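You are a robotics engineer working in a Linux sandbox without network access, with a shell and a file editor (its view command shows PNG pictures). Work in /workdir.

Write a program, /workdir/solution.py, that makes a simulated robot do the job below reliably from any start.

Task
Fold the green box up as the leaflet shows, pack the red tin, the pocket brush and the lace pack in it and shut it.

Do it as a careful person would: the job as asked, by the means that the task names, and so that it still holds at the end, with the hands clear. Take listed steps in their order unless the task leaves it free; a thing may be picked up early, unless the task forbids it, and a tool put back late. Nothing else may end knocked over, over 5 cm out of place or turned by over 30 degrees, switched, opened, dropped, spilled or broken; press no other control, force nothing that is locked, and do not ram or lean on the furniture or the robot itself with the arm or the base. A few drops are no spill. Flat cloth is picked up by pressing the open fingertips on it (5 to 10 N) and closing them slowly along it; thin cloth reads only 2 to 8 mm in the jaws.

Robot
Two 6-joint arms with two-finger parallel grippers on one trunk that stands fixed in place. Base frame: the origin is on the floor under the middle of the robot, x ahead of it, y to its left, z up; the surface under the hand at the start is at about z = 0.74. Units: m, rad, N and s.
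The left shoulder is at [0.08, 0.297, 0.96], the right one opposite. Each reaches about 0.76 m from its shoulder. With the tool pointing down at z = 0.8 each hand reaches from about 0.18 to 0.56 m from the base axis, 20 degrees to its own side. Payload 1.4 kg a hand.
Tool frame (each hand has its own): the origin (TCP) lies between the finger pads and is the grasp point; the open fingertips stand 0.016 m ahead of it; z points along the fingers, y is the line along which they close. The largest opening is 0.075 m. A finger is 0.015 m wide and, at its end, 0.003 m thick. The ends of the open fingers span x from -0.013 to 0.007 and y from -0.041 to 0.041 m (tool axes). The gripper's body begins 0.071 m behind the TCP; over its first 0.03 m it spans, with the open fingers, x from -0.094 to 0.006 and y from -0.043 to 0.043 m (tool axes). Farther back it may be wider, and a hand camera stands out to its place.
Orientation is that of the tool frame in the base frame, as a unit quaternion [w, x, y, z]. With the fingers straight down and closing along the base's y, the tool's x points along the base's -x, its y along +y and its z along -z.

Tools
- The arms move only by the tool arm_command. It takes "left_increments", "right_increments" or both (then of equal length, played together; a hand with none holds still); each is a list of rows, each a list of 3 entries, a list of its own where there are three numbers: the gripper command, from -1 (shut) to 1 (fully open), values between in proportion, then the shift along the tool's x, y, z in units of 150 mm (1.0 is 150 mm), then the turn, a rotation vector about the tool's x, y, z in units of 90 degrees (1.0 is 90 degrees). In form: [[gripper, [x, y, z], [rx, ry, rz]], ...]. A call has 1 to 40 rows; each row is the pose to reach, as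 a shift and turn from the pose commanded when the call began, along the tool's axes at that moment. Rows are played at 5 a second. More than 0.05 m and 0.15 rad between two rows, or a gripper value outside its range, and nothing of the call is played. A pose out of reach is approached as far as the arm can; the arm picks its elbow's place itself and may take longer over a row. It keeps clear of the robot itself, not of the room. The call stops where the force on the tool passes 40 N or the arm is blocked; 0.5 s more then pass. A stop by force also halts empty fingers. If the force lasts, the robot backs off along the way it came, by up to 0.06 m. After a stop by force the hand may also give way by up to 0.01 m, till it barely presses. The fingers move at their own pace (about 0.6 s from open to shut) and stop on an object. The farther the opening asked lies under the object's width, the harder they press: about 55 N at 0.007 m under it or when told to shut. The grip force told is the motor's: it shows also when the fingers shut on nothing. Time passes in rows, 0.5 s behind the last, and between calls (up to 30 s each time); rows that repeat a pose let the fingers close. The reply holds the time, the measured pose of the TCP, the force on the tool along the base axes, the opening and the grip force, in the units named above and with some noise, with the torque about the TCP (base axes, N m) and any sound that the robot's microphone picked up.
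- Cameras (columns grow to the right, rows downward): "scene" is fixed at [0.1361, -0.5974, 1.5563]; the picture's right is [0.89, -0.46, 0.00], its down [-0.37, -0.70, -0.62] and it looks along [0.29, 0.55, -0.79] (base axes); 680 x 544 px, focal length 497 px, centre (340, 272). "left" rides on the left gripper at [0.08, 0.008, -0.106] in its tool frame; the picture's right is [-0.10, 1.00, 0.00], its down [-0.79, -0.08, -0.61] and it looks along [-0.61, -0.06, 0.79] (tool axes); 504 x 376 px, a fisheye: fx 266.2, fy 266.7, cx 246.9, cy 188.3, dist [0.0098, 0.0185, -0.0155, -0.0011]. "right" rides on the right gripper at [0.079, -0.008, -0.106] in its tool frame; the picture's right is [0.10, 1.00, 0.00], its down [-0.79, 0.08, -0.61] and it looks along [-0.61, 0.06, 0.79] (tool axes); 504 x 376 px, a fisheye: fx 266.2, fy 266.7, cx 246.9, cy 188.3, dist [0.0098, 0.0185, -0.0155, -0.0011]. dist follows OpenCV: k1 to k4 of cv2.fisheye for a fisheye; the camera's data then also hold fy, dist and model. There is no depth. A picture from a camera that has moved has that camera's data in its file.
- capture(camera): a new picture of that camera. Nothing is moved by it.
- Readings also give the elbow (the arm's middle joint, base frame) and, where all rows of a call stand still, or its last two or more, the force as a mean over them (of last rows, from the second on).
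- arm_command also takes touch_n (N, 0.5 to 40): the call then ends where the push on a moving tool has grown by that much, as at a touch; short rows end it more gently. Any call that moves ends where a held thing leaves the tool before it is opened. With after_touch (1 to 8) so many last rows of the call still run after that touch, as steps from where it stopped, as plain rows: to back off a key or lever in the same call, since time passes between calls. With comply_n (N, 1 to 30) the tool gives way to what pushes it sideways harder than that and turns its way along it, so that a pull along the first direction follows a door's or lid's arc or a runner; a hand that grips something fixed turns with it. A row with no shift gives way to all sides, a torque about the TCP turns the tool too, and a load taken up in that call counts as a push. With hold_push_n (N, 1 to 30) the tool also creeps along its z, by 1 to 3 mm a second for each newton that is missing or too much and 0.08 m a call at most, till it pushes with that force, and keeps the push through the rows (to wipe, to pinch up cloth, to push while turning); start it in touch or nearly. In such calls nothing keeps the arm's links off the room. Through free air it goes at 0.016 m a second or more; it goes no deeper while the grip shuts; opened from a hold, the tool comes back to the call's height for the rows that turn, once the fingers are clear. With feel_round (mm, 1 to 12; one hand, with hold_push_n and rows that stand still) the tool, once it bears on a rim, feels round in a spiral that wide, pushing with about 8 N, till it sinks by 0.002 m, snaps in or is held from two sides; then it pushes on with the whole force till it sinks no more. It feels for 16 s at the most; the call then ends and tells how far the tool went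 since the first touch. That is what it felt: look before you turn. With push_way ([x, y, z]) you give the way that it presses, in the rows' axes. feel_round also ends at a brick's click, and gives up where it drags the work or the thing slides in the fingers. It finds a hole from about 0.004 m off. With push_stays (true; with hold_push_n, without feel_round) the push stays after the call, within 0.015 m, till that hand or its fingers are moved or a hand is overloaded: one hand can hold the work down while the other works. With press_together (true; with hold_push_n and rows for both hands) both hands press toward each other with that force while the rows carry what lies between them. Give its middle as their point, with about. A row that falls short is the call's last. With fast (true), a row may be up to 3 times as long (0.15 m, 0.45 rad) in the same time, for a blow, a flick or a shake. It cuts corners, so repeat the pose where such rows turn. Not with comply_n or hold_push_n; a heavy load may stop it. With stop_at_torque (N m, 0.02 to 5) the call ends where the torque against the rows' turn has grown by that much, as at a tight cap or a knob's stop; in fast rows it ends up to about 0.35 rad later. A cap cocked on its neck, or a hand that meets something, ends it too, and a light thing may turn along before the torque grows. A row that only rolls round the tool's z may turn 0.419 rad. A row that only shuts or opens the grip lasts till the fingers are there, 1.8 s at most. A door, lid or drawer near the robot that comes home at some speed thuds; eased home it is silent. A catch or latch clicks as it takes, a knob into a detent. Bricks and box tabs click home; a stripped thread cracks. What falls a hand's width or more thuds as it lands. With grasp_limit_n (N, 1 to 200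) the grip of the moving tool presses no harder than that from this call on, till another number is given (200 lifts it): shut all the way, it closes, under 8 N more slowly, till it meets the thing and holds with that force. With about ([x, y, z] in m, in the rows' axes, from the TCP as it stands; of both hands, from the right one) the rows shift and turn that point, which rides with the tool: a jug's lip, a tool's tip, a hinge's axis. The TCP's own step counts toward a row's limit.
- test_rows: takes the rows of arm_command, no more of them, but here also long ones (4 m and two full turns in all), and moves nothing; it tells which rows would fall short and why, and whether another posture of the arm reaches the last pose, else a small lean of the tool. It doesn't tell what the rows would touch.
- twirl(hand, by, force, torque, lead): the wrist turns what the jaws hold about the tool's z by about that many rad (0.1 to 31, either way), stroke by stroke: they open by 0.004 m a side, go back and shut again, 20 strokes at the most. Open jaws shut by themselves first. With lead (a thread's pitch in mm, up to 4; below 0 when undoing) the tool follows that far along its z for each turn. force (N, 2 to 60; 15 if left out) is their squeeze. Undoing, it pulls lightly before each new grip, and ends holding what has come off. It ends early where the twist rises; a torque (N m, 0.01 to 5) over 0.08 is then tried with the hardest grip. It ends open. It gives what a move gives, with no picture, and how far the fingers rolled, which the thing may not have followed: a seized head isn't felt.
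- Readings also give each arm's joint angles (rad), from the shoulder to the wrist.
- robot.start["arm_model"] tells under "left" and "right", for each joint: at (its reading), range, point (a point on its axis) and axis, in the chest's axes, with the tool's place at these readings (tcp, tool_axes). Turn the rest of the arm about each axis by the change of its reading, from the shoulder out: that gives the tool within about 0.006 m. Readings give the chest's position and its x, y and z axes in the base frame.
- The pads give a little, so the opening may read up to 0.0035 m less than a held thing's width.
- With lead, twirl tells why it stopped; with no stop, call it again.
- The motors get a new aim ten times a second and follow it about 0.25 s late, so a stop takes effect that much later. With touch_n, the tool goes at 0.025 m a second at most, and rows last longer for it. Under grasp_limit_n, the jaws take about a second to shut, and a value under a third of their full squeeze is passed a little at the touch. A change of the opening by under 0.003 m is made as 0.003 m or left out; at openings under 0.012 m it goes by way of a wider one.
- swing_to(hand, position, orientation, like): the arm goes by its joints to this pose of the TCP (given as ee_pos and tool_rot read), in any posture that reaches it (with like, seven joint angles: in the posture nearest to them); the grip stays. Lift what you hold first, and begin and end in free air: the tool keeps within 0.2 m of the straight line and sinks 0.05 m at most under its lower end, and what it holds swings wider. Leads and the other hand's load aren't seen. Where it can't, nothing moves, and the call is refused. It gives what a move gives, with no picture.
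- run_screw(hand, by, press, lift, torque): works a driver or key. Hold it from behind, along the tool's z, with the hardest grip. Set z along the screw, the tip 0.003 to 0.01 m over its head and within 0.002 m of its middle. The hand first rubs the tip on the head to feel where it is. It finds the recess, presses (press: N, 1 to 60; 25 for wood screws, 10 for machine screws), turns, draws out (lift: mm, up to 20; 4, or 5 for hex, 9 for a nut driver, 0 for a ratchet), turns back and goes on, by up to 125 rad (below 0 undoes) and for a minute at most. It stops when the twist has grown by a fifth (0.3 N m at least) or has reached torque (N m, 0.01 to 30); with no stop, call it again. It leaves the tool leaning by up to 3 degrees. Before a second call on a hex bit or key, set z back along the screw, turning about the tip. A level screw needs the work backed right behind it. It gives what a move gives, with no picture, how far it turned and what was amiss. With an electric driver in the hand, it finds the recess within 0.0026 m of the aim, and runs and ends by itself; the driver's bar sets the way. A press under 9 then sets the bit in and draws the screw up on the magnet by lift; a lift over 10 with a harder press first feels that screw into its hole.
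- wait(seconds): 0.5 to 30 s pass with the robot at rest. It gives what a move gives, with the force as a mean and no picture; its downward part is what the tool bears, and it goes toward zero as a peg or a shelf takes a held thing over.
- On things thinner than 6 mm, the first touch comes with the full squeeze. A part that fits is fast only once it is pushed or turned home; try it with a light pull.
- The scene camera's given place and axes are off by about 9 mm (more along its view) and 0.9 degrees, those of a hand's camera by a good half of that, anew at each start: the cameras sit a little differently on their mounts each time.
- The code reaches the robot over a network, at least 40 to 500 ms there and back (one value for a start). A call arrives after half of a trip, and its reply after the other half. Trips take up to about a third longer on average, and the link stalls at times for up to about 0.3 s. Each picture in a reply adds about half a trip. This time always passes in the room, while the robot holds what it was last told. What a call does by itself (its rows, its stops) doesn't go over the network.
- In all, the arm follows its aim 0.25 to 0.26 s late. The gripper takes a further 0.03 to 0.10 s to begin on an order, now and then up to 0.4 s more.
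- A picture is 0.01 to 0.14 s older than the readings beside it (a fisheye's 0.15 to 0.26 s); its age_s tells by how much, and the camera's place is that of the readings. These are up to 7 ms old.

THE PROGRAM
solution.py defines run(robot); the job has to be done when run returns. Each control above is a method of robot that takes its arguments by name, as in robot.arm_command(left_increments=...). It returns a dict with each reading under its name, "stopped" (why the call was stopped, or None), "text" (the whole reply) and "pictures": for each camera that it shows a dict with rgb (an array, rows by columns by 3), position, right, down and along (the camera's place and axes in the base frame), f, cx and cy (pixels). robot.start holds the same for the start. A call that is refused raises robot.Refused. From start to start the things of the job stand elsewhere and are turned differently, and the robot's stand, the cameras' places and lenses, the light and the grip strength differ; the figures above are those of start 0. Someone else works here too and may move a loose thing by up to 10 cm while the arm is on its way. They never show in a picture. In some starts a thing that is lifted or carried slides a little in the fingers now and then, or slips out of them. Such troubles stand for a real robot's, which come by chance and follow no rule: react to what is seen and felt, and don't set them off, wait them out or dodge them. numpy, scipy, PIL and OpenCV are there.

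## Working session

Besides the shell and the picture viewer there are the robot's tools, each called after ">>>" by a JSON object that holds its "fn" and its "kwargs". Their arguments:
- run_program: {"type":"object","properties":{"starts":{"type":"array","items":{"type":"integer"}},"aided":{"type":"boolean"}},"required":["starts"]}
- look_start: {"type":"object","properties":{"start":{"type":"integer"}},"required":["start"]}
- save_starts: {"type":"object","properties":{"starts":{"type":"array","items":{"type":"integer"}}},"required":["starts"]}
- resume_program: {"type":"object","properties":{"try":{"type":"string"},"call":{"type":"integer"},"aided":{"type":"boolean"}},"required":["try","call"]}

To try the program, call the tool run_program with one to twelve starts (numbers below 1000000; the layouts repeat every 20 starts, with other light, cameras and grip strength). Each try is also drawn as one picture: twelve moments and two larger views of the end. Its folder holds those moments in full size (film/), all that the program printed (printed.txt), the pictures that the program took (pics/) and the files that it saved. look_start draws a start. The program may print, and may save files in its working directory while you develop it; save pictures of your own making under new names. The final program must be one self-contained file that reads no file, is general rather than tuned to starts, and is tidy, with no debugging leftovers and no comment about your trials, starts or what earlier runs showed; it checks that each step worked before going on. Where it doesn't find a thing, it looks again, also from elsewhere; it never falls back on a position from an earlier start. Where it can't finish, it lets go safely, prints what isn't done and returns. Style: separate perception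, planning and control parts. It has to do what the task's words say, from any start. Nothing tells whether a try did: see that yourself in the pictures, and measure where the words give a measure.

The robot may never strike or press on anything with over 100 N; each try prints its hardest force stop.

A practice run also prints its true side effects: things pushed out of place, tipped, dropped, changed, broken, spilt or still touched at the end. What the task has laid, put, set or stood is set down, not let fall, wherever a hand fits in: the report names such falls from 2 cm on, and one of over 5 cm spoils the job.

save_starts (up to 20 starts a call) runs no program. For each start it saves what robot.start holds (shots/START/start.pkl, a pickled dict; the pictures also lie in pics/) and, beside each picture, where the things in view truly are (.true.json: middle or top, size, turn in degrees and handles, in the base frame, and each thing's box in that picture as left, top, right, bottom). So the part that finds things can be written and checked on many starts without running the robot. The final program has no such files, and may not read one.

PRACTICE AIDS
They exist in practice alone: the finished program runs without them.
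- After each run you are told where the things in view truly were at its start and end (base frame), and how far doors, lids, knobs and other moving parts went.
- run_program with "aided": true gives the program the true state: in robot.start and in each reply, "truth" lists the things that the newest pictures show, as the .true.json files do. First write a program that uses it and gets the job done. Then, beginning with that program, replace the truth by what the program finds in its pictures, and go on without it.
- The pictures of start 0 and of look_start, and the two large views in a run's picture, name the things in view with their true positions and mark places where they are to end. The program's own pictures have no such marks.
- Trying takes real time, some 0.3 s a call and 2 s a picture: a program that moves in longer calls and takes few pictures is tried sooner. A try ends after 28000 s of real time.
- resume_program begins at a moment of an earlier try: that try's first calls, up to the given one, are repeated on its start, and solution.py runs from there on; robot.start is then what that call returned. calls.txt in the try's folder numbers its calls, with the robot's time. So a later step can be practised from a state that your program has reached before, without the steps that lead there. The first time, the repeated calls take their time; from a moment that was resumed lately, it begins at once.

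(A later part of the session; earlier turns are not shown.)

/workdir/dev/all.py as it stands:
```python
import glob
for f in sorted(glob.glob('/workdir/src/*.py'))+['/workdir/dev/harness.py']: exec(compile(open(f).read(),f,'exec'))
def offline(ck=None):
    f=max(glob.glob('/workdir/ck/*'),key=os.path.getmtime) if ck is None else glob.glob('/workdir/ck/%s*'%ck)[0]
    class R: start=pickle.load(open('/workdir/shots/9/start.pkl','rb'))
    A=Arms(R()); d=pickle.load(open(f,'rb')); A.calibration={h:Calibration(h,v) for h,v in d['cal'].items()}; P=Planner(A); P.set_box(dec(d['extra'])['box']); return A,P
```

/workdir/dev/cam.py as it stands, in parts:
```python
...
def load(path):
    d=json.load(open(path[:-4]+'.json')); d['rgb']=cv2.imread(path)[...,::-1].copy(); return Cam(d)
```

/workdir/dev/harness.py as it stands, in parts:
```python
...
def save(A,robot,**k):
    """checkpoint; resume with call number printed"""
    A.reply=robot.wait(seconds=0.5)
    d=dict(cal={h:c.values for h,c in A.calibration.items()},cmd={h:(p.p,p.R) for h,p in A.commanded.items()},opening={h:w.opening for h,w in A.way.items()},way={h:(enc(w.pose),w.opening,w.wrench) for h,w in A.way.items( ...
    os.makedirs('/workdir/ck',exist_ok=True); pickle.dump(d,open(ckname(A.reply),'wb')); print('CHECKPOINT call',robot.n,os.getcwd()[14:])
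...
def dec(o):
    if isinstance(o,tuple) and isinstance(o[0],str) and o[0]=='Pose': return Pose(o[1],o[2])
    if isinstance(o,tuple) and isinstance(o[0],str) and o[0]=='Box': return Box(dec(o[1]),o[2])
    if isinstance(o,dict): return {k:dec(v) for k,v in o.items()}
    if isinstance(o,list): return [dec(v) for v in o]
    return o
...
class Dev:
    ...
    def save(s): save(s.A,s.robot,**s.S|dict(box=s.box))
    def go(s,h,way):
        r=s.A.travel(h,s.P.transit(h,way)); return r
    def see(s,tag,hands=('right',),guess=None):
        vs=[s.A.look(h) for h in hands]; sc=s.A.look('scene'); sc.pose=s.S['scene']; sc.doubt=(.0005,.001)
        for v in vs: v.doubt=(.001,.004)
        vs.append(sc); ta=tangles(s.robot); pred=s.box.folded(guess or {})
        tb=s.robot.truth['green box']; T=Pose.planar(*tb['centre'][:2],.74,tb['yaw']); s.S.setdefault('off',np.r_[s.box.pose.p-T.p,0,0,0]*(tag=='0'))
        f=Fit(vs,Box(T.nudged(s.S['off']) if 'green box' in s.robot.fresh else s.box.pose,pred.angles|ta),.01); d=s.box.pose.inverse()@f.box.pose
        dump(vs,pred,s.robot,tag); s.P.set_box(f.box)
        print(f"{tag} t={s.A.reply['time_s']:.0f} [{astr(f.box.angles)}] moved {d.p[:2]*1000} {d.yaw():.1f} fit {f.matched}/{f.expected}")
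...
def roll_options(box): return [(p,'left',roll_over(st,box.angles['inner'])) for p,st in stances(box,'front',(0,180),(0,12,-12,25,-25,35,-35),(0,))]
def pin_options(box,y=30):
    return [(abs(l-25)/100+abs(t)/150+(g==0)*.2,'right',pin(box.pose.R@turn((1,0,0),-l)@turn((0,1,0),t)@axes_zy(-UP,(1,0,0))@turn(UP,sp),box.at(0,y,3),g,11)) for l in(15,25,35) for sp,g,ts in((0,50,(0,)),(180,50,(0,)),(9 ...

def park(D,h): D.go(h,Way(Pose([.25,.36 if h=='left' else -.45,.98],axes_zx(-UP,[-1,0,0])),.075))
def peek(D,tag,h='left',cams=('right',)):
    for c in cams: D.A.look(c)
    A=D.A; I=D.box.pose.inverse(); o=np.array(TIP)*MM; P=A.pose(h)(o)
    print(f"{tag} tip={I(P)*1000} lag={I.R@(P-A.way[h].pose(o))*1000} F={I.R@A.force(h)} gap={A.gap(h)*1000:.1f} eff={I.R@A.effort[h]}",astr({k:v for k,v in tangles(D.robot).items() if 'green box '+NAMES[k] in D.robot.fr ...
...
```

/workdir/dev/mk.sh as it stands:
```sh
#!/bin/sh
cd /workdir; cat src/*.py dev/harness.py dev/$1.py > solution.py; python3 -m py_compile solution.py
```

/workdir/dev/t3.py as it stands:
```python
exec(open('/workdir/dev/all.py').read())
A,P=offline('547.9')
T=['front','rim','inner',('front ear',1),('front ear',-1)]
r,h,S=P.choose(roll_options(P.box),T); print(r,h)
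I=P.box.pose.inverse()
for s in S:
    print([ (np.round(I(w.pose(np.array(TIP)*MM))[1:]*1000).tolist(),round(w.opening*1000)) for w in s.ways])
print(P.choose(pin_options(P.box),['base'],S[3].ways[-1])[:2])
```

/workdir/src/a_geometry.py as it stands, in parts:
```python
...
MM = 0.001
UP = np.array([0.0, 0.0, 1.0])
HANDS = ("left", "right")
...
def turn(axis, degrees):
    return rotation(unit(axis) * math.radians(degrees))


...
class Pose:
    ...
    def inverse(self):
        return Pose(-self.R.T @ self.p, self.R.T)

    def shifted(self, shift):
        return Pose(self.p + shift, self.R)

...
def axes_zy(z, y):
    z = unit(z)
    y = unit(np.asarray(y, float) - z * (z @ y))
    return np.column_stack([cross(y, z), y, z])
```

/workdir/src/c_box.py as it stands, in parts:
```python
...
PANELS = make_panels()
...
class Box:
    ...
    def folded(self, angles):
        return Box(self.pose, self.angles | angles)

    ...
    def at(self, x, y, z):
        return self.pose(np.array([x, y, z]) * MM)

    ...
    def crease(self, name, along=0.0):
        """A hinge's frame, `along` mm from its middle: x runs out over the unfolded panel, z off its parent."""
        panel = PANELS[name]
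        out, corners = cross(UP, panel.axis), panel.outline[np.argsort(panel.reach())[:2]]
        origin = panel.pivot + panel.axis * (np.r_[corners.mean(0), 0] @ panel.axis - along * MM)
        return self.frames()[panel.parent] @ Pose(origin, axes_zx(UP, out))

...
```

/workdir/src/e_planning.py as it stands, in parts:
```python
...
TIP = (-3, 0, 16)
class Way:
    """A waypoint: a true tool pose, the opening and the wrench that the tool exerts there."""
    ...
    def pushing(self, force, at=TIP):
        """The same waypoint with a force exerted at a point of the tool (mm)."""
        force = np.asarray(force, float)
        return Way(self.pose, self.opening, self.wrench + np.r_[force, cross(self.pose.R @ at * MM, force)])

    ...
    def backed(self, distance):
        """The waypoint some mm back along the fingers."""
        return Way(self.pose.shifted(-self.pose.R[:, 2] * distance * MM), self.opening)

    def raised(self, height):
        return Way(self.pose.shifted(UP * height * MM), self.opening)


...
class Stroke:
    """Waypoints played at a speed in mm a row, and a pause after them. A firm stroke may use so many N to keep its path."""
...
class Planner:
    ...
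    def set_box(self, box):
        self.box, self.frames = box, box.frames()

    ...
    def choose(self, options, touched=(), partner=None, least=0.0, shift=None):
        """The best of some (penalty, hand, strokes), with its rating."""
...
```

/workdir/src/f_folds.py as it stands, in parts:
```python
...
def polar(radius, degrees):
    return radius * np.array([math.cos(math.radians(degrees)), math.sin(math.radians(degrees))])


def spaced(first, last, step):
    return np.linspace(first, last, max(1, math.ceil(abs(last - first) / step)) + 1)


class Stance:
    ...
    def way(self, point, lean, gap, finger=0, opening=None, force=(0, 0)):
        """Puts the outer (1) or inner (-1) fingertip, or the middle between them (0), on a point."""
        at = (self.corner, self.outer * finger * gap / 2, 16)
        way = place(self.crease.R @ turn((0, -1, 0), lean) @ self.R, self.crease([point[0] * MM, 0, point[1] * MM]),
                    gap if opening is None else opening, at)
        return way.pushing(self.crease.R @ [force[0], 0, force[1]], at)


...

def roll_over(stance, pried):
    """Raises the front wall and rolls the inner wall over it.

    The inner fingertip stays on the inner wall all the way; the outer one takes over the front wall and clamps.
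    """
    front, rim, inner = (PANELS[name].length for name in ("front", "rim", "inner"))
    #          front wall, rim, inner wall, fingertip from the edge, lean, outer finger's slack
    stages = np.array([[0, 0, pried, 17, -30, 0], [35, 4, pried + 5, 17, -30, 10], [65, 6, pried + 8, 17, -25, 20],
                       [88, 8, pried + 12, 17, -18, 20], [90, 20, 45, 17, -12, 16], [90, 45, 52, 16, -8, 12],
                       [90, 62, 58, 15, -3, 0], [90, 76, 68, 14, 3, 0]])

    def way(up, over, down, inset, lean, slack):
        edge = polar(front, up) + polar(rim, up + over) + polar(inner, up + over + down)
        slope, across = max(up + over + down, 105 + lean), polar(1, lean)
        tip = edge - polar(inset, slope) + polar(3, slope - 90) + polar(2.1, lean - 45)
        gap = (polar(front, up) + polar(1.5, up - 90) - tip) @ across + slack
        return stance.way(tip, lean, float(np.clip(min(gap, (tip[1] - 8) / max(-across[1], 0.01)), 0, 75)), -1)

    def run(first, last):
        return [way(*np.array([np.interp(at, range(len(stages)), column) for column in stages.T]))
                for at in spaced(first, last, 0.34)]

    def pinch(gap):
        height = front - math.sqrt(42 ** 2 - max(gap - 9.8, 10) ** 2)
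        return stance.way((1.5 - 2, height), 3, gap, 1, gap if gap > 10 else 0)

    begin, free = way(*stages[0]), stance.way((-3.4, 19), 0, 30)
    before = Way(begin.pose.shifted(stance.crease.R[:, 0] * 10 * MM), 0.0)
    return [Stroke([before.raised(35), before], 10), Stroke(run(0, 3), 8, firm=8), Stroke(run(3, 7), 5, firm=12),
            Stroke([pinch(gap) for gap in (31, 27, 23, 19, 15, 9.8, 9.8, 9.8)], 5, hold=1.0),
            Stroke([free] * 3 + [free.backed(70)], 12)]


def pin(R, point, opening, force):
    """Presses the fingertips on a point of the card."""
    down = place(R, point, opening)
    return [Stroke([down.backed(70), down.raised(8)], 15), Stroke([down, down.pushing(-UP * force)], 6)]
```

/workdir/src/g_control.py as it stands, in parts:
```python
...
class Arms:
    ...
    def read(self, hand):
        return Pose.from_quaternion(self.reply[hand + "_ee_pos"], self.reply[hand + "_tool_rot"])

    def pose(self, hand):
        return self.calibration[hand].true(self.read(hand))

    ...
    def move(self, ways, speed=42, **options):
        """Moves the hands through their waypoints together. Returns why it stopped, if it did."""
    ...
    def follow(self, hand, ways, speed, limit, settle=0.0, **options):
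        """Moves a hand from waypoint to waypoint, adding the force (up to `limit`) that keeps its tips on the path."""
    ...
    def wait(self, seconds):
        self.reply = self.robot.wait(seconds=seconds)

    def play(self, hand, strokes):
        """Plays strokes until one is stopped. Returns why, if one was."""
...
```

```bash
cd /workdir; python3 - <<'E'
s=open('src/f_folds.py').read()
a=s.index("    stages = np.array("); b=s.index("    def way(up, over")
s=s[:a]+'''    stages = np.array([[0, 0, pried, 19, -30, 0], [35, 4, pried + 5, 19, -30, 10], [65, 6, pried + 8, 19, -25, 20],
                       [88, 8, pried + 12, 19, -18, 20], [90, 25, 38, 18, -12, 16], [90, 52, 44, 17, -8, 12],
                       [90, 72, 50, 15, -3, 0], [90, 82, 62, 13, 3, 0]])

'''+s[b:]
s=s.replace('''        return stance.way(tip, lean, float(np.clip(min(gap, (tip[1] - 8) / max(-across[1], 0.01)), 0, 75)), -1)''','''        gap = float(np.clip(min(gap, (tip[1] - 8) / max(-across[1], 0.01)), 0, 75))
        return stance.way(tip, lean, gap, -1, force=polar(min(over / 25, 1) * 2.5, slope + 90) + polar(min(over / 25, 1), slope))''')
open('src/f_folds.py','w').write(s)
E
cat > dev/x1.py <<'E'
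def run(robot):
    D=Dev(robot); A=D.A; T=['front','rim','inner',('front ear',1),('front ear',-1)]
    r,h,S=D.P.choose(roll_options(D.box),T); r2,h2,S2=D.P.choose(pin_options(D.box),['base'],S[3].ways[-1]); print('ratings',r,r2)
    D.go('right',S2[0].ways[0]); A.play('right',S2); D.go('left',S[0].ways[0])
    A.play('left',S[:2]); x=S[2]
    for j in range(0,len(x.ways),4): A.follow('left',x.ways[j:j+4],x.speed,x.firm); peek(D,f'2.{j}',cams=('left',))
    x=S[3]
    for j in range(0,len(x.ways),2): A.move({'left':x.ways[j:j+2]},x.speed); peek(D,f'3.{j}',cams=('left',))
    w=S[3].ways[-1]
    D.save()
    A.move({'left':[Way(w.pose,.0125)]*3},6); peek(D,'loose',cams=('left',))
    A.move({'left':[Way(w.pose,.025)]*3},6); peek(D,'open',cams=('left',))
    D.save()
E
sh dev/mk.sh x1; python3 dev/t3.py
```

```text
1.0 left
[([-211.0, 34.0], 0), ([-211.0, -1.0], 0)]
[([-201.0, -1.0], 0), ([-194.0, 26.0], 0), ([-181.0, 50.0], 0), ([-163.0, 70.0], 0), ([-152.0, 80.0], 14), ([-140.0, 87.0], 26), ([-127.0, 92.0], 37), ([-115.0, 94.0], 41), ([-103.0, 95.0], 46), ([-91.0, 93.0], 50)]
[([-91.0, 93.0], 50), ([-85.0, 90.0], 53), ([-80.0, 87.0], 55), ([-76.0, 82.0], 56), ([-72.0, 76.0], 57), ([-69.0, 69.0], 58), ([-67.0, 61.0], 57), ([-64.0, 56.0], 52), ([-62.0, 50.0], 48), ([-61.0, 44.0], 42), ([-62.0, 39.0], 40), ([-64.0, 35.0], 38), ([-66.0, 31.0], 36)]
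[([-65.0, 27.0], 31), ([-67.0, 25.0], 27), ([-69.0, 23.0], 23), ([-71.0, 22.0], 19), ([-73.0, 23.0], 15), ([-76.0, 23.0], 0), ([-76.0, 23.0], 0), ([-76.0, 23.0], 0)]
[([-78.0, 25.0], 30), ([-78.0, 25.0], 30), ([-78.0, 25.0], 30), ([-78.0, 88.0], 30)]
(0.5771797067621263, 'right')
```

>>> {"fn": "resume_program", "kwargs": {"try": "029_start14", "call": 252, "aided": true}}

```text
start 14: the program ran to its end; ended at 608 s after 47 calls; force stops 0; side effects: wj box front is still touched; wj box inner is still touched; picture: runs/034_start14/film.png
truly, at the start (base frame, m): green box middle [0.362, -0.159, 0.741], turned 175.0 degrees; red tin middle [0.261, 0.217, 0.757], turned -117.0 degrees; green box inside top [0.362, -0.161, 0.743], turned 175.0 degrees; pocket brush middle [0.337, 0.178, 0.758], turned -117.0 degrees; lace pack middle [0.408, 0.142, 0.756], turned -117.0 degrees; goods board middle [0.328, 0.183, 0.744], turned -117.0 degrees; green box right side middle [0.242, -0.148, 0.741], turned to -0.0 degrees (shut 90.0, open 0.0); green box right front ear middle [0.252, -0.041, 0.741], turned to -0.0 degrees (shut 90.0, open 0.0); green box front wall middle [0.373, -0.049, 0.741], turned to -0.0 degrees (shut 90.0, open 0.0); green box right back ear middle [0.232, -0.255, 0.741], turned to 0.0 degrees (shut 90.0, open 0.0); green box back wall middle [0.352, -0.269, 0.741], turned to -0.0 degrees (shut 90.0, open 0.0); green box wall top middle [0.376, -0.017, 0.741], turned to -0.0 degrees (shut 90.0, open 0.0); green box inner wall middle [0.379, 0.015, 0.741], turned to -0.0 degrees (shut 90.0, open 0.0); green box left side middle [0.482, -0.171, 0.741], turned to 0.0 degrees (shut 90.0, open 0.0); green box left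 front ear middle [0.492, -0.063, 0.741], turned to -0.0 degrees (shut 90.0, open 0.0); green box left back ear middle [0.472, -0.278, 0.741], turned to 0.0 degrees (shut 90.0, open 0.0)
truly, at the end (base frame, m): green box middle [0.329, -0.209, 0.742], turned 148.0 degrees; red tin middle [0.261, 0.217, 0.757], turned -117.0 degrees; green box inside top [0.328, -0.21, 0.743], turned 148.0 degrees; pocket brush middle [0.337, 0.178, 0.758], turned -117.0 degrees; lace pack middle [0.408, 0.142, 0.756], turned -117.0 degrees; green box inner wall middle [0.363, -0.153, 0.779], turned to 111.1 degrees (shut 90.0, open 0.0); green box wall top middle [0.371, -0.141, 0.802], turned to 44.6 degrees (shut 90.0, open 0.0); green box front wall middle [0.372, -0.139, 0.771], turned to 89.0 degrees (shut 90.0, open 0.0); green box right front ear middle [0.316, -0.109, 0.772], turned to 89.5 degrees (shut 90.0, open 0.0); green box right back ear middle [0.233, -0.245, 0.772], turned to 84.7 degrees (shut 90.0, open 0.0); green box back wall middle [0.271, -0.303, 0.741], turned to -0.0 degrees (shut 90.0, open 0.0); green box left back ear middle [0.341, -0.311, 0.772], turned to 84.6 degrees (shut 90.0, open 0.0); green box right side middle [0.25, -0.161, 0.771], turned to 87.7 degrees (shut 90.0, open 0.0); green box left side middle [0.408, -0.258, 0.771], turned to 87.7 degrees (shut 90.0, open 0.0); green box lid middle [0.216, -0.393, 0.741], turned to 0.0 degrees (shut 90.0, open 0.0); green box right lid wing middle [0.121, -0.339, 0.742], turned to 0.1 degrees (shut 90.0, open 0.0)
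truly, parts that move: green box right side turns from 90 (shut) to 0 (open) degrees: -0 at the start, -0 to 87.7 on the way, 87.7 at the end; green box right front ear turns from 90 (shut) to 0 (open) degrees: -0 at the start, -0 to 91.3 on the way, 89.5 at the end; green box front wall turns from 90 (shut) to 0 (open) degrees: -0 at the start, -0 to 90.6 on the way, 89 at the end; green box right back ear turns from 90 (shut) to 0 (open) degrees: 0 at the start, 0 to 84.9 on the way, 84.7 at the end; green box back wall turns from 90 (shut) to 0 (open) degrees: -0 at the start, -0 to 0.1 on the way, -0 at the end; green box wall top turns from 90 (shut) to 0 (open) degrees: -0 at the start, -0.5 to 57.5 on the way, 44.6 at the end; green box inner wall turns from 90 (shut) to 0 (open) degrees: -0 at the start, -0 to 125.4 on the way, 111.1 at the end; green box left side turns from 90 (shut) to 0 (open) degrees: 0 at the start, 0 to 88.2 on the way, 87.7 at the end
nearest ck /workdir/ck/547.9_0.266_0.353_0.976_0.410_-0.060_0.790.pkl
ratings 1.0 0.5771797067621263
2.0 tip=[ -6.3 -75.   80.1] lag=[ 2.8  0.5 -2.1] F=[ 4.  -3.6  3.9] gap=55.9 eff=[-1.5 -0.3 -2.2] fr90 ri20 in44 s+85 fe+91 be+85 s-86 fe-90 be-85
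2.4 tip=[ -9.6 -65.3  53.3] lag=[-0.5 -1.  -2.2] F=[ 7.1 -3.9  3.6] gap=52.0 eff=[-1.9  0.1 -1.5] fr90 ri28 in81 s+85 fe+91 be+85 s-86 fe-90 be-85
2.8 tip=[-12.4 -65.4  37.1] lag=[-3.3 -1.2  2. ] F=[ 1.1 -1.2  3.8] gap=37.5 eff=[-0.4  0.5 -0.9] fr89 ri26 in111 s+85 fe+90 be+85 s-86 fe-90 be-85
2.12 tip=[-12.1 -66.6  34.4] lag=[-3.  -0.2  3.3] F=[ 0.8 -0.2  3.6] gap=34.7 eff=[-0.3  0.6 -1.3] fr90 ri26 in117 s+85 fe+90 be+85 s-86 fe-90 be-85
  ! 285 arm_command stopped in row 6 (left hand): the held thing left the tool; the commanded pose is now the measured one
3.0 tip=[-14.4 -67.1  34.5] lag=[-5.4  0.2  9.8] F=[-1.4  1.4  4.2] gap=26.1 eff=[-0.3  0.6 -1.3] fr90 ri27 in125 s+86 fe+90 be+85 s-87 fe-90 be-85
3.2 tip=[-17.9 -68.3  35. ] lag=[-8.8  3.  12.5] F=[-7.3  3.8  3.3] gap=19.1 eff=[-0.3  0.6 -1.3] fr90 ri36 in124 s+87 fe+90 be+85 s-87 fe-90 be-85
3.4 tip=[-17.9 -68.1  34.2] lag=[-8.8  7.8 11.6] F=[-2.9  1.6  1.7] gap=8.5 eff=[-0.3  0.6 -1.3] fr90 ri56 in123 s+87 fe+90 be+85 s-87 fe-90 be-85
3.6 tip=[-17.6 -68.   33.9] lag=[-8.5  7.9 11.2] F=[-1.2  0.6  1.1] gap=8.3 eff=[-0.3  0.6 -1.3] fr90 ri57 in122 s+88 fe+90 be+85 s-88 fe-90 be-85
CHECKPOINT call 294 034_start14
loose tip=[-17.6 -68.   33.8] lag=[-8.5  7.9 11.1] F=[ 0.7 -0.   1.9] gap=12.6 eff=[-0.3  0.6 -1.3] fr90 ri54 in119 s+88 fe+90 be+85 s-88 fe-90 be-85
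open tip=[-17.3 -68.4  33.5] lag=[-8.2  7.5 10.8] F=[-1.7  1.   1.9] gap=24.8 eff=[-0.3  0.6 -1.3] fr89 ri45 in111 s+88 fe+90 be+85 s-88 fe-90 be-85
CHECKPOINT call 299 034_start14
```

```bash
cd /workdir; cat >> dev/harness.py <<'E'
def seat_options(box,F=25,hand='right',xs=(40,55,70,-55,-70)):
    return [(l/100+abs(t)/150+abs(x)/400,hand,pin(box.pose.R@turn((1,0,0),-l)@turn((0,1,0),t)@axes_zy(-UP,(1,0,0))@turn(UP,sp),box.at(x,-76,65),0,F)) for l in(10,20,30,40) for sp in(0,180,90,270) for t in(0,20,-20,35,-35) for x in xs]
E
cat > dev/t3.py <<'E'
exec(open('/workdir/dev/all.py').read())
import glob
f=sorted(glob.glob('/workdir/ck/*'),key=os.path.getmtime)[-2]; print(f)
A,P=offline(f[12:18]); d=pickle.load(open(f,'rb')); w=Way(dec(d['way']['left'][0]),.012)
P.set_box(P.box.folded({'front':90,'rim':57,'inner':123}))
I=P.box.pose.inverse(); print(I.R@w.pose.R)
for xs in((40,),(55,),(70,),(-55,),(-70,)):
    r,h,S=P.choose(seat_options(P.box,xs=xs),['rim','inner','front',('front ear',1),('front ear',-1)],w)
    print(xs,r, S and (I.R@S[1].ways[0].pose.R).round(2).T.tolist())
E
python3 dev/t3.py
```

```text
/workdir/ck/603.2_0.362_-0.168_0.797_0.307_-0.231_0.758.pkl
[[ 0.9 -0.  -0.4]
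 [-0.  -1.  -0. ]
 [-0.4  0.1 -0.9]]
(40,) -inf None
(55,) -inf None
(70,) -inf None
(-55,) 0.007169325037297147 [[0.0, -0.87, 0.5], [-0.82, -0.29, -0.5], [0.57, -0.41, -0.71]]
(-70,) 0.15890540946010667 [[0.0, -0.87, 0.5], [-0.82, -0.29, -0.5], [0.57, -0.41, -0.71]]
```

```bash
cd /workdir; for r in 024 025 026 029 030; do echo == $r; grep -E "ri[0-9]" runs/${r}_start14/printed.txt | sed -E 's/ s\+.*//' | cut -c1-170 | tail -14; done; grep -A3 "stages = np.array" runs/029_start14/solution.py runs/030_start14/solution.py
```

```text
== 024
       fr12 ri8 in36
       fr53 ri9 in39
       fr78 ri8 in38
       fr83 ri8 in36
       fr88 ri7 in35
       fr93 ri14 in46
       fr93 ri14 in51
       fr93 ri14 in69
       fr93 ri8 in83
       fr93 ri6 in87
       fr93 ri9 in84
       fr93 ri7 in69
       fr88 ri5 in63
rolled t=372 [fr88 ri5 in63
== 025
1 tip=[  1.2 -84.3  74. ] lag=[1.2 1.9 3.4] F=[ 0.7 -3.5  1.8] gap=52.4 fr81 ri8 in36
2.0 tip=[  1.4 -69.4  70.8] lag=[1.4 3.8 8.1] F=[ 0.9 -2.9  2.2] gap=55.5 fr91 ri8 in36
2.4 tip=[  1.5 -62.6  65.8] lag=[ 1.5  4.1 12.7] F=[ 3.3 -7.7  3.1] gap=46.4 fr93 ri15 in56
2.8 tip=[  1.2 -61.7  64.8] lag=[ 1.2  4.9 14.7] F=[ 1.9 -5.2  3.9] gap=43.3 fr93 ri14 in63
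3.0 tip=[  1.3 -62.2  61.5] lag=[ 1.3  7.1 23.4] F=[-1.1 -0.4  6.2] gap=34.3 fr93 ri13 in77
3.4 tip=[  1.8 -66.6  60.2] lag=[ 1.8  8.  33.8] F=[ 0.9 -8.4  9.7] gap=23.8 fr93 ri8 in85
3.8 tip=[  2.  -72.9  70.4] lag=[0. 0. 0.] F=[ 0.4 -1.5  2.1] gap=13.7 fr91 ri6 in67
3.12 tip=[  0.9 -67.7  62.2] lag=[ 0.9 11.  39.8] F=[-1.6 -0.4 14. ] gap=11.8 fr94 ri10 in80
4 tip=[ -1.8 -59.1  65.4] lag=[-1.8 19.6 43. ] F=[ 0.5 -2.5 12.2] gap=0.0 fr92 ri5 in62
5 tip=[  0.7 -85.3  66.8] lag=[  0.7   1.1 -10.1] F=[ 2.6 -3.4 -0.8] gap=30.0 fr61 ri2 in46
rolled t=365 [fr60 ri2 in46
== 026
1 tip=[ -8.4 -93.7  91.9] lag=[0.7 2.3 5.6] F=[ 1.4 -4.3  1.4] gap=55.6 Fo=[ 1.4 -0.   9.6] fr82 ri10 in41
2.0 tip=[ -8.4 -79.   88. ] lag=[ 0.7  5.9 11.2] F=[ 1.4 -4.4  3.3] gap=55.6 Fo=[0.6 0.8 9.8] fr91 ri10 in41
2.4 tip=[ -8.6 -68.6  73.7] lag=[ 0.5  8.5 14.9] F=[ 0.6 -3.   2.5] gap=52.5 Fo=[0.8 0.4 9.1] fr91 ri14 in62
2.8 tip=[ -8.9 -63.5  67.5] lag=[ 0.2  8.3 19.2] F=[ 1.8 -5.5  3. ] gap=39.9 Fo=[1.2 0.1 9.2] fr91 ri13 in76
2.12 tip=[ -9.  -64.2  66.7] lag=[ 0.1  6.2 20.2] F=[ 0.5 -3.4  4.7] gap=36.2 Fo=[ 0.8 -0.8  9.5] fr92 ri12 in78
3.0 tip=[ -8.8 -66.5  65.1] lag=[ 0.2  6.4 28.1] F=[ 1.2 -4.4  8.6] gap=29.0 Fo=[0.5 0.4 9.2] fr92 ri11 in84
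3.4 tip=[ -9.5 -68.6  64.5] lag=[-0.5  8.5 34.6] F=[ 1.6 -5.9 12.1] gap=24.9 Fo=[0.9 0.3 9.5] fr92 ri5 in92
3.8 tip=[ -8.5 -69.4  63.5] lag=[ 0.5  9.4 35.9] F=[  4.  -11.7  15. ] gap=22.9 Fo=[0.6 1.3 9.9] fr92 ri3 in97
3.12 tip=[ -9.8 -74.   67.3] lag=[-0.8  5.  40.1] F=[ 3.4 -7.7 12.5] gap=11.7 Fo=[ 0.6 -0.2  9. ] fr92 ri7 in92
4 tip=[-11.3 -70.4  69.8] lag=[-2.3  8.6 42.5] F=[ 2.1 -4.3 11.4] gap=0.0 Fo=[0.8 0.4 8.2] fr92 ri10 in82
5 tip=[  2.6 -78.7  80.2] lag=[-11.6   2.1   3.1] F=[-1.7 -0.7  1.1] gap=30.0 Fo=[0.7 0.1 9.9] fr86 ri5 in71
rolled t=364 [fr86 ri5 in71
== 029
1 tip=[ -5.  -97.1  83.4] lag=[ 4.  -1.1 -2.9] F=[ 1.4 -2.4  0.7] gap=55.2 eff=[-0.2  0.7 -1.7] fr90 ri7 in25
2.1 tip=[ -6.  -90.   78.8] lag=[ 3.1 -3.9  0.8] F=[ 2.9 -4.8  3.2] gap=57.9 eff=[-1.6  1.9 -3.2] fr90 ri15 in36
2.3 tip=[-10.  -76.4  71.1] lag=[-0.9  2.8  4.2] F=[ 3.1 -3.6  2. ] gap=54.8 eff=[-2.5  2.3 -4.6] fr90 ri36 in39
2.5 tip=[-12.3 -69.8  59.7] lag=[-3.2  6.5  5.7] F=[ 4.5 -3.2  4.4] gap=51.7 eff=[-2.6  1.6 -5.6] fr90 ri56 in39
2.7 tip=[-12.2 -65.9  51.3] lag=[-3.1  6.4  2.4] F=[ 2.3 -1.2  4.5] gap=41.4 eff=[-2.   0.3 -5.6] fr90 ri70 in40
2.9 tip=[-12.  -66.   49.5] lag=[-2.9  4.5  3. ] F=[ 6.2 -4.7  5.6] gap=35.8 eff=[-1.8 -0.1 -5.7] fr90 ri76 in41
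3.1 tip=[-12.4 -71.3  40.5] lag=[-3.4  1.1  2.6] F=[0.1 1.1 5.7] gap=28.3 eff=[-1.6 -0.2 -6.5] fr89 ri96 in41
3.3 tip=[-12.  -73.4  35.8] lag=[-3.   1.9  3.7] F=[ 2.1 -1.   6. ] gap=21.1 eff=[-1.4 -0.3 -7.4] fr89 ri97 in57
3.5 tip=[-13.  -74.4  34.4] lag=[-3.9  3.9  5.7] F=[1.6 0.4 8.3] gap=16.9 eff=[-1.3 -0.6 -8.7] fr89 ri94 in68
3.7 tip=[-12.3 -74.1  33.2] lag=[-3.3  4.6  5.5] F=[ 1.2 -0.3 12.4] gap=16.8 eff=[ -1.5  -1.1 -10.3] fr89 ri93 in69
3.9 tip=[-11.8 -74.1  32.9] lag=[-2.7  4.9  5.6] F=[ 0.5 -0.2 13.5] gap=16.6 eff=[ -1.7  -1.4 -11.1] fr89 ri93 in69
4 tip=[-14.1 -71.1  38. ] lag=[-5.1  7.9 10.8] F=[ 1.5 -2.   2.9] gap=16.2 eff=[0. 0. 0.] fr89 ri90 in73
5 tip=[ 13.3 -86.3  71.3] lag=[-0.8 -5.5 -5.8] F=[-0.2  0.6 -0.4] gap=29.8 eff=[0. 0. 0.] fr66 ri62 in44
rolled t=614 [fr66 ri62 in44
== 030
1 tip=[ -6.1 -97.5  82.6] lag=[ 2.9 -1.5 -3.7] F=[ 3.3 -2.3  0.6] gap=55.0 eff=[-0.1  0.8 -1.6] fr90 ri6 in25
2 tip=[-11.3 -71.5  37. ] lag=[ -2.3 -18.3   0.8] F=[ 3.8 -8.   8.2] gap=16.9 eff=[-0.2  1.1 -5.6] fr90 ri90 in71
3.0 tip=[-12.6 -70.8  38.9] lag=[-3.5  0.7  0.1] F=[-5.2  2.6 -0.6] gap=22.9 eff=[-0.2  1.1 -5.6] fr90 ri90 in63
3.2 tip=[-12.2 -73.3  38.3] lag=[-3.1  2.2 -0.4] F=[-1.1 -1.7  0.4] gap=17.4 eff=[-0.2  1.1 -5.6] fr90 ri89 in73
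3.4 tip=[-12.3 -74.7  38.8] lag=[-3.2  3.4  0. ] F=[-1.6 -0.4  3.4] gap=15.0 eff=[-0.2  1.1 -5.6] fr90 ri82 in84
3.6 tip=[-12.3 -74.7  38.7] lag=[-3.2  3.4 -0.1] F=[-0.9 -1.4  3.3] gap=14.9 eff=[-0.2  1.1 -5.6] fr90 ri81 in85
4 tip=[ 12.5 -74.6  87.4] lag=[-1.7  3.5 -1.2] F=[-3.2  0.2  0.2] gap=29.7 eff=[0. 0. 0.] fr52 ri50 in46
rolled t=604 [fr52 ri50 in46
runs/029_start14/solution.py:    stages = np.array([[0, 0, pried, -30, 0], [35, 6, pried + 12, -30, 10], [62, 9, 40, -25, 20], [78, 12, 48, -18, 20],
runs/029_start14/solution.py-                       [82, 18, 66, -14, 16], [82, 36, 80, -10, 12], [83, 42, 88, -8, 0], [84, 52, 102, -6, 0],
runs/029_start14/solution.py-                       [85, 60, 112, -5, 0], [88, 64, 115, -2, 0]])
runs/029_start14/solution.py-
--
runs/030_start14/solution.py:    stages = np.array([[0, 0, pried, -30, 0], [35, 6, pried + 12, -30, 10], [62, 9, 40, -25, 20], [78, 12, 48, -18, 20],
runs/030_start14/solution.py-                       [82, 30, 52, -12, 16], [83, 55, 58, -8, 12], [85, 68, 60, -4, 0], [87, 78, 66, 0, 0]])
runs/030_start14/solution.py-
runs/030_start14/solution.py-    def way(up, over, down, lean, slack):
```

```bash
cd /workdir; python3 - <<'E'
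s=open('src/f_folds.py').read()
a=s.index("def roll_over("); b=s.index("def pin(R")
s=s[:a]+'''def roll_over(stance, pried):
    """Raises the front wall and rolls the inner wall over it.

    The inner fingertip pushes near the rim, so that the rim's crease gives first, then slides down to the tabs.
    The outer finger takes over the front wall, and the jaws squeeze the tabs over the base to their slots.
    """
    front, rim, inner = (PANELS[name].length for name in ("front", "rim", "inner"))
    #          front wall, rim, inner wall, fingertip from the edge, lean, outer finger's slack
    stages = np.array([[0, 0, pried, 18, -30, 0], [35, 4, pried + 5, 21, -30, 10], [65, 6, pried + 8, 25, -25, 20],
                       [88, 8, pried + 12, 30, -18, 20], [90, 25, 38, 32, -12, 16], [90, 55, 40, 32, -8, 12],
                       [90, 80, 42, 31, -4, 5], [90, 90, 45, 22, 0, 0], [90, 90, 50, 12, 2, 0], [90, 90, 62, 11, 3, 0],
                       [90, 88, 74, 11, 3, 0]])

    def way(up, over, down, inset, lean, slack):
        edge = polar(front, up) + polar(rim, up + over) + polar(inner, up + over + down)
        slope, across = max(up + over + down, 105 + lean), polar(1, lean)
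        tip = edge - polar(inset, slope) + polar(3, slope - 90) + polar(2.1, lean - 45) * np.interp(slope, (200, 250), (1, -1))
        gap = (polar(front, up) + polar(1.5, up - 90) - tip) @ across + slack
        return stance.way(tip, lean, float(np.clip(min(gap, (tip[1] - 8) / max(-across[1], 0.01)), 0, 75)), -1)

    def run(first, last):
        return [way(*np.array([np.interp(at, range(len(stages)), column) for column in stages.T]))
                for at in spaced(first, last, 0.34)]

    def pinch(gap):
        return stance.way((-0.5, 15), 3, gap, 1, gap if gap > 10 else 0)

    begin, free = way(*stages[0]), stance.way((-3.4, 19), 0, 30)
    before = Way(begin.pose.shifted(stance.crease.R[:, 0] * 10 * MM), 0.0)
    return [Stroke([before.raised(35), before], 10), Stroke(run(0, 3), 8, firm=8), Stroke(run(3, 10), 5, firm=12),
            Stroke([pinch(gap) for gap in (19, 15, 9.8, 9.8, 9.8, 9.8)], 5, hold=1.0),
            Stroke([free] * 3 + [free.backed(70)], 12)]


'''+s[b:]
open('src/f_folds.py','w').write(s)
E
cat > dev/t3.py <<'E'
exec(open('/workdir/dev/all.py').read())
A,P=offline('547.9')
T=['front','rim','inner',('front ear',1),('front ear',-1)]
r,h,S=P.choose(roll_options(P.box),T); print(r,h)
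I=P.box.pose.inverse()
for s in S:
    print([ (np.round(I(w.pose(np.array(TIP)*MM))[1:]*1000).tolist(),round(w.opening*1000)) for w in s.ways])
print(P.choose(pin_options(P.box),['base'],S[3].ways[-1])[:2])
E
python3 dev/t3.py; sh dev/mk.sh x1
```

```text
1.0 left
[([-211.0, 35.0], 0), ([-211.0, 0.0], 0)]
[([-201.0, 0.0], 0), ([-194.0, 26.0], 0), ([-181.0, 49.0], 0), ([-163.0, 68.0], 0), ([-151.0, 77.0], 13), ([-139.0, 83.0], 24), ([-126.0, 87.0], 34), ([-115.0, 88.0], 37), ([-104.0, 87.0], 39), ([-93.0, 85.0], 41)]
[([-93.0, 85.0], 41), ([-89.0, 83.0], 42), ([-85.0, 80.0], 43), ([-81.0, 77.0], 43), ([-79.0, 73.0], 43), ([-76.0, 69.0], 43), ([-74.0, 64.0], 42), ([-73.0, 60.0], 40), ([-71.0, 56.0], 37), ([-70.0, 52.0], 35), ([-68.0, 49.0], 35), ([-67.0, 45.0], 35), ([-66.0, 42.0], 35), ([-65.0, 39.0], 37), ([-64.0, 36.0], 38), ([-64.0, 33.0], 40), ([-65.0, 31.0], 39), ([-66.0, 29.0], 37), ([-67.0, 27.0], 35), ([-68.0, 26.0], 33), ([-69.0, 25.0], 31), ([-70.0, 24.0], 29)]
[([-71.0, 20.0], 19), ([-73.0, 20.0], 15), ([-76.0, 20.0], 0), ([-76.0, 20.0], 0), ([-76.0, 20.0], 0), ([-76.0, 20.0], 0)]
[([-78.0, 25.0], 30), ([-78.0, 25.0], 30), ([-78.0, 25.0], 30), ([-78.0, 88.0], 30)]
(0.5771797067621263, 'right')
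```

```bash
cd /workdir; sed -i 's/ \* np.interp(slope, (200, 250), (1, -1))//' src/f_folds.py; python3 dev/t3.py | sed -n 4p;  sh dev/mk.sh x1
```

```text
[([-93.0, 85.0], 41), ([-89.0, 83.0], 42), ([-85.0, 80.0], 43), ([-81.0, 77.0], 43), ([-79.0, 73.0], 43), ([-76.0, 69.0], 43), ([-74.0, 64.0], 42), ([-73.0, 60.0], 40), ([-71.0, 56.0], 37), ([-70.0, 51.0], 34), ([-69.0, 48.0], 34), ([-68.0, 44.0], 34), ([-66.0, 40.0], 33), ([-66.0, 37.0], 35), ([-65.0, 34.0], 37), ([-65.0, 31.0], 39), ([-66.0, 29.0], 37), ([-67.0, 27.0], 35), ([-68.0, 25.0], 33), ([-70.0, 23.0], 30), ([-71.0, 22.0], 28), ([-72.0, 21.0], 26)]
```

>>> {"fn": "resume_program", "kwargs": {"try": "029_start14", "call": 252, "aided": true}}

```text
start 14: the program ran to its end; ended at 619 s after 56 calls; force stops 0; side effects: none; picture: runs/035_start14/film.png
truly, at the start (base frame, m): green box middle [0.362, -0.159, 0.741], turned 175.0 degrees; red tin middle [0.261, 0.217, 0.757], turned -117.0 degrees; green box inside top [0.362, -0.161, 0.743], turned 175.0 degrees; pocket brush middle [0.337, 0.178, 0.758], turned -117.0 degrees; lace pack middle [0.408, 0.142, 0.756], turned -117.0 degrees; goods board middle [0.328, 0.183, 0.744], turned -117.0 degrees; green box right side middle [0.242, -0.148, 0.741], turned to -0.0 degrees (shut 90.0, open 0.0); green box right front ear middle [0.252, -0.041, 0.741], turned to -0.0 degrees (shut 90.0, open 0.0); green box front wall middle [0.373, -0.049, 0.741], turned to -0.0 degrees (shut 90.0, open 0.0); green box right back ear middle [0.232, -0.255, 0.741], turned to 0.0 degrees (shut 90.0, open 0.0); green box back wall middle [0.352, -0.269, 0.741], turned to -0.0 degrees (shut 90.0, open 0.0); green box wall top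 middle [0.376, -0.017, 0.741], turned to -0.0 degrees (shut 90.0, open 0.0); green box inner wall middle [0.379, 0.015, 0.741], turned to -0.0 degrees (shut 90.0, open 0.0); green box left side middle [0.482, -0.171, 0.741], turned to 0.0 degrees (shut 90.0, open 0.0); green box left front ear middle [0.492, -0.063, 0.741], turned to -0.0 degrees (shut 90.0, open 0.0); green box left back ear middle [0.472, -0.278, 0.741], turned to 0.0 degrees (shut 90.0, open 0.0)
truly, at the end (base frame, m): green box middle [0.326, -0.212, 0.742], turned 148.0 degrees; red tin middle [0.261, 0.217, 0.757], turned -117.0 degrees; green box inside top [0.326, -0.213, 0.743], turned 148.0 degrees; pocket brush middle [0.337, 0.178, 0.758], turned -117.0 degrees; lace pack middle [0.408, 0.142, 0.756], turned -117.0 degrees; green box front wall middle [0.369, -0.142, 0.771], turned to 89.8 degrees (shut 90.0, open 0.0); green box inner wall middle [0.365, -0.148, 0.773], turned to 108.9 degrees (shut 90.0, open 0.0); green box wall top middle [0.367, -0.145, 0.801], turned to 69.5 degrees (shut 90.0, open 0.0); green box right front ear middle [0.314, -0.112, 0.771], turned to 89.6 degrees (shut 90.0, open 0.0); green box right back ear middle [0.23, -0.248, 0.771], turned to 84.5 degrees (shut 90.0, open 0.0); green box back wall middle [0.268, -0.306, 0.741], turned to -0.0 degrees (shut 90.0, open 0.0); green box left back ear middle [0.338, -0.314, 0.771], turned to 84.4 degrees (shut 90.0, open 0.0); green box right side middle [0.248, -0.163, 0.771], turned to 88.6 degrees (shut 90.0, open 0.0); green box left side middle [0.405, -0.26, 0.771], turned to 88.5 degrees (shut 90.0, open 0.0); green box lid middle [0.213, -0.396, 0.741], turned to 0.0 degrees (shut 90.0, open 0.0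); green box right lid wing middle [0.118, -0.342, 0.742], turned to 0.1 degrees (shut 90.0, open 0.0)
truly, parts that move: green box right side turns from 90 (shut) to 0 (open) degrees: -0 at the start, -0 to 90 on the way, 88.6 at the end; green box right front ear turns from 90 (shut) to 0 (open) degrees: -0 at the start, -0 to 94.7 on the way, 89.6 at the end; green box front wall turns from 90 (shut) to 0 (open) degrees: -0 at the start, -0 to 90.6 on the way, 89.8 at the end; green box right back ear turns from 90 (shut) to 0 (open) degrees: 0 at the start, 0 to 84.9 on the way, 84.5 at the end; green box back wall turns from 90 (shut) to 0 (open) degrees: -0 at the start, -0 to 0.2 on the way, -0 at the end; green box wall top turns from 90 (shut) to 0 (open) degrees: -0 at the start, -0.5 to 97 on the way, 69.5 at the end; green box inner wall turns from 90 (shut) to 0 (open) degrees: -0 at the start, -0 to 108.9 on the way, 108.9 at the end; green box left side turns from 90 (shut) to 0 (open) degrees: 0 at the start, 0 to 90 on the way, 88.5 at the end
nearest ck /workdir/ck/547.9_0.266_0.353_0.976_0.410_-0.060_0.790.pkl
ratings 1.0 0.5771797067621263
2.0 tip=[ -6.8 -85.5  79.9] lag=[ 2.3 -4.2  2.7] F=[ 8.3 -7.4  3.7] gap=42.0 eff=[-2.1  2.6 -3.8] fr90 ri14 in35 s+85 fe+91 be+85 s-86 fe-90 be-85
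2.4 tip=[-13.8 -63.3  63. ] lag=[-4.7  9.3  3.2] F=[-2.6  0.9  4.7] gap=39.1 eff=[-2.3  1.6 -5.2] fr91 ri58 in36 s+86 fe+94 be+85 s-86 fe-93 be-85
2.8 tip=[-13.5 -65.3  48.4] lag=[-4.4  2.2  4.2] F=[ 0.5 -0.6  7.1] gap=33.8 eff=[-2.1  0.5 -8. ] fr90 ri73 in49 s+87 fe+94 be+85 s-87 fe-94 be-85
2.12 tip=[ -7.4 -64.1  26.5] lag=[ 1.7  0.6 -4.6] F=[ 2.8 -3.   1.6] gap=37.4 eff=[ 0.7 -0.3 -2.9] fr89 ri97 in48 s+90 fe+90 be+85 s-90 fe-90 be-85
2.16 tip=[ -6.9 -70.2  24.3] lag=[ 2.1 -0.5  0.9] F=[-4.1  3.   1. ] gap=30.0 eff=[-0.3 -0.4 -3. ] fr90 ri97 in57 s+90 fe+90 be+85 s-90 fe-90 be-85
  ! 294 arm_command stopped in row 1 (left hand): the held thing left the tool; the commanded pose is now the measured one
2.20 tip=[ -8.  -73.5  20. ] lag=[ 1.  -1.4 -1.3] F=[1.3 0.9 2.9] gap=24.6 eff=[-0.8 -0.3 -3.2] fr89 ri91 in72 s+90 fe+90 be+85 s-90 fe-90 be-85
3.0 tip=[-10.1 -70.2  22.4] lag=[-1.1  3.1  2.1] F=[-0.2 -1.   0.8] gap=16.1 eff=[-0.8 -0.3 -3.2] fr90 ri73 in99 s+90 fe+90 be+85 s-89 fe-90 be-85
3.2 tip=[-10.9 -70.8  22.9] lag=[-1.8  5.1  2.5] F=[-1.9  0.3  2.6] gap=8.7 eff=[-0.8 -0.3 -3.2] fr90 ri72 in108 s+89 fe+90 be+84 s-88 fe-90 be-84
3.4 tip=[-10.9 -70.8  22.8] lag=[-1.8  5.1  2.4] F=[-1.   0.4  1.9] gap=8.7 eff=[-0.8 -0.3 -3.2] fr90 ri72 in108 s+89 fe+90 be+84 s-88 fe-90 be-84
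CHECKPOINT call 303 035_start14
loose tip=[ -9.3 -72.   20.8] lag=[-0.3  3.9  0.3] F=[-1.7  1.1  0.3] gap=12.7 eff=[-0.8 -0.3 -3.2] fr90 ri70 in109 s+89 fe+90 be+84 s-88 fe-90 be-84
open tip=[ -7.5 -73.8  18.3] lag=[ 1.6  2.1 -2.1] F=[-1.9  0.9 -0.2] gap=24.8 eff=[-0.8 -0.3 -3.2] fr90 ri70 in109 s+89 fe+90 be+84 s-88 fe-90 be-84
CHECKPOINT call 308 035_start14
```

```bash
cd /workdir
cat > dev/x1.py <<'E'
def run(robot):
    D=Dev(robot); A=D.A; T=['front','rim','inner',('front ear',1),('front ear',-1)]
    A.move({'left':[A.way['left'].backed(70)]},12); w=A.way['right']; A.move({'right':[Way(w.pose,w.opening),w.backed(70)]},15)
    D.see('rolled',HANDS); park(D,'right')
    r,h,S=D.P.choose(seat_options(D.box,0,'left',(0,)),T); print(r)
    D.go('left',S[0].ways[0]); A.play('left',S); w=S[1].ways[0]
    for F in(6,12,18,24,30):
        A.move({'left':[w.pushing(-UP*F)]*2},6); peek(D,'F%d'%F,cams=('left',))
    A.wait(8); peek(D,'held',cams=('left',))
    A.move({'left':[w,w.raised(40)]},8); peek(D,'off',cams=('left',))
    A.wait(8); D.see('seated',('left',))
    D.save()
E
sh dev/mk.sh x1
```

```text
(no output)
```

>>> {"fn": "resume_program", "kwargs": {"try": "035_start14", "call": 308, "aided": true}}

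```text
start 14: the program ran to its end; ended at 675 s after 27 calls; force stops 0; side effects: none; picture: runs/036_start14/film.png
truly, at the start (base frame, m): green box middle [0.362, -0.159, 0.741], turned 175.0 degrees; red tin middle [0.261, 0.217, 0.757], turned -117.0 degrees; green box inside top [0.362, -0.161, 0.743], turned 175.0 degrees; pocket brush middle [0.337, 0.178, 0.758], turned -117.0 degrees; lace pack middle [0.408, 0.142, 0.756], turned -117.0 degrees; goods board middle [0.328, 0.183, 0.744], turned -117.0 degrees; green box right side middle [0.242, -0.148, 0.741], turned to -0.0 degrees (shut 90.0, open 0.0); green box right front ear middle [0.252, -0.041, 0.741], turned to -0.0 degrees (shut 90.0, open 0.0); green box front wall middle [0.373, -0.049, 0.741], turned to -0.0 degrees (shut 90.0, open 0.0); green box right back ear middle [0.232, -0.255, 0.741], turned to 0.0 degrees (shut 90.0, open 0.0); green box back wall middle [0.352, -0.269, 0.741], turned to -0.0 degrees (shut 90.0, open 0.0); green box wall top middle [0.376, -0.017, 0.741], turned to -0.0 degrees (shut 90.0, open 0.0); green box inner wall middle [0.379, 0.015, 0.741], turned to -0.0 degrees (shut 90.0, open 0.0); green box left side middle [0.482, -0.171, 0.741], turned to 0.0 degrees (shut 90.0, open 0.0); green box left front ear middle [0.492, -0.063, 0.741], turned to -0.0 degrees (shut 90.0, open 0.0); green box left back ear middle [0.472, -0.278, 0.741], turned to 0.0 degrees (shut 90.0, open 0.0)
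truly, at the end (base frame, m): green box middle [0.326, -0.212, 0.742], turned 148.0 degrees; red tin middle [0.261, 0.217, 0.757], turned -117.0 degrees; green box inside top [0.326, -0.213, 0.743], turned 148.0 degrees; pocket brush middle [0.337, 0.178, 0.758], turned -117.0 degrees; green box wall top middle [0.368, -0.145, 0.801], turned to 70.0 degrees (shut 90.0, open 0.0); green box inner wall middle [0.365, -0.148, 0.773], turned to 107.2 degrees (shut 90.0, open 0.0); green box front wall middle [0.369, -0.142, 0.771], turned to 89.7 degrees (shut 90.0, open 0.0); green box right front ear middle [0.314, -0.112, 0.771], turned to 89.6 degrees (shut 90.0, open 0.0); green box left front ear middle [0.421, -0.178, 0.771], turned to 89.6 degrees (shut 90.0, open 0.0); green box right side middle [0.248, -0.163, 0.771], turned to 88.6 degrees (shut 90.0, open 0.0); green box left side middle [0.405, -0.26, 0.771], turned to 88.4 degrees (shut 90.0, open 0.0); green box right back ear middle [0.23, -0.248, 0.771], turned to 84.5 degrees (shut 90.0, open 0.0); green box left back ear middle [0.338, -0.314, 0.771], turned to 84.4 degrees (shut 90.0, open 0.0); green box back wall middle [0.269, -0.306, 0.742], turned to -0.0 degrees (shut 90.0, open 0.0); green box left lid wing middle [0.305, -0.456, 0.742], turned to 0.2 degrees (shut 90.0, open 0.0); green box lid middle [0.213, -0.396, 0.741], turned to 0.0 degrees (shut 90.0, open 0.0)
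truly, parts that move: green box right side turns from 90 (shut) to 0 (open) degrees: -0 at the start, -0 to 90 on the way, 88.6 at the end; green box right front ear turns from 90 (shut) to 0 (open) degrees: -0 at the start, -0 to 94.7 on the way, 89.6 at the end; green box front wall turns from 90 (shut) to 0 (open) degrees: -0 at the start, -0 to 90.6 on the way, 89.7 at the end; green box right back ear turns from 90 (shut) to 0 (open) degrees: 0 at the start, 0 to 84.9 on the way, 84.5 at the end; green box back wall turns from 90 (shut) to 0 (open) degrees: -0 at the start, -0 to 0.2 on the way, -0 at the end; green box wall top turns from 90 (shut) to 0 (open) degrees: -0 at the start, -0.5 to 97 on the way, 70 at the end; green box inner wall turns from 90 (shut) to 0 (open) degrees: -0 at the start, -0 to 108.9 on the way, 107.2 at the end; green box left side turns from 90 (shut) to 0 (open) degrees: 0 at the start, 0 to 90 on the way, 88.4 at the end
nearest ck /workdir/ck/618.4_0.357_-0.159_0.781_0.308_-0.231_0.758.pkl
rolled t=622 [fr90 ri70 in109 s+89 fe+90 be+84 s-88 fe-90 be-84] moved [-4.2  7.3] -1.2 fit 313/540
1.0
F6 tip=[  2.  -73.2  63.6] lag=[ 2.   2.8 -1.4] F=[-0.2  0.5  6.3] gap=0.0 eff=[0. 0. 0.] fr90 ri70 in109 s+89 fe+90 be+84 s-88 be-84
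F12 tip=[  3.7 -73.   60.8] lag=[ 3.7  3.  -4.2] F=[-0.4 -0.  10.4] gap=0.0 eff=[0. 0. 0.] fr90 ri70 in108 s+89 fe+90 be+84 s-88 be-84
F18 tip=[  5.1 -71.8  58.2] lag=[ 5.1  4.2 -6.8] F=[-1.   0.2 16. ] gap=0.0 eff=[0. 0. 0.] fr90 ri70 in108 s+89 fe+90 be+84 s-88 be-84
F24 tip=[  7.7 -71.2  54.5] lag=[  7.7   4.8 -10.5] F=[-1.5  1.8 23.2] gap=0.0 eff=[0. 0. 0.] fr90 ri70 in108 s+89 fe+90 be+84 s-88 be-84
F30 tip=[ 10.7 -70.3  47.8] lag=[ 10.7   5.7 -17.2] F=[-2.   1.5 27.4] gap=0.0 eff=[0. 0. 0.] fr90 ri70 in108 s+89 fe+90 be+84 s-88 be-84
held tip=[ 10.7 -70.3  47.8] lag=[ 10.7   5.7 -17.2] F=[-1.6  1.5 26.7] gap=0.0 eff=[0. 0. 0.] fr90 ri70 in107 s+89 fe+90 be+84 s-88 be-84
off tip=[  1.7 -78.1  98.1] lag=[ 1.7 -2.1 -6.9] F=[ 0.2  1.  -1.7] gap=0.0 eff=[0. 0. 0.] fr90 ri70 in107 s+89 fe+90 be+84 s-88 be-84
seated t=673 [fr90 ri70 in107 s+89 fe+90 be+84 s-88 fe-90 be-84] moved [ 0.9 -1.3] 0.3 fit 221/422
CHECKPOINT call 335 036_start14
```

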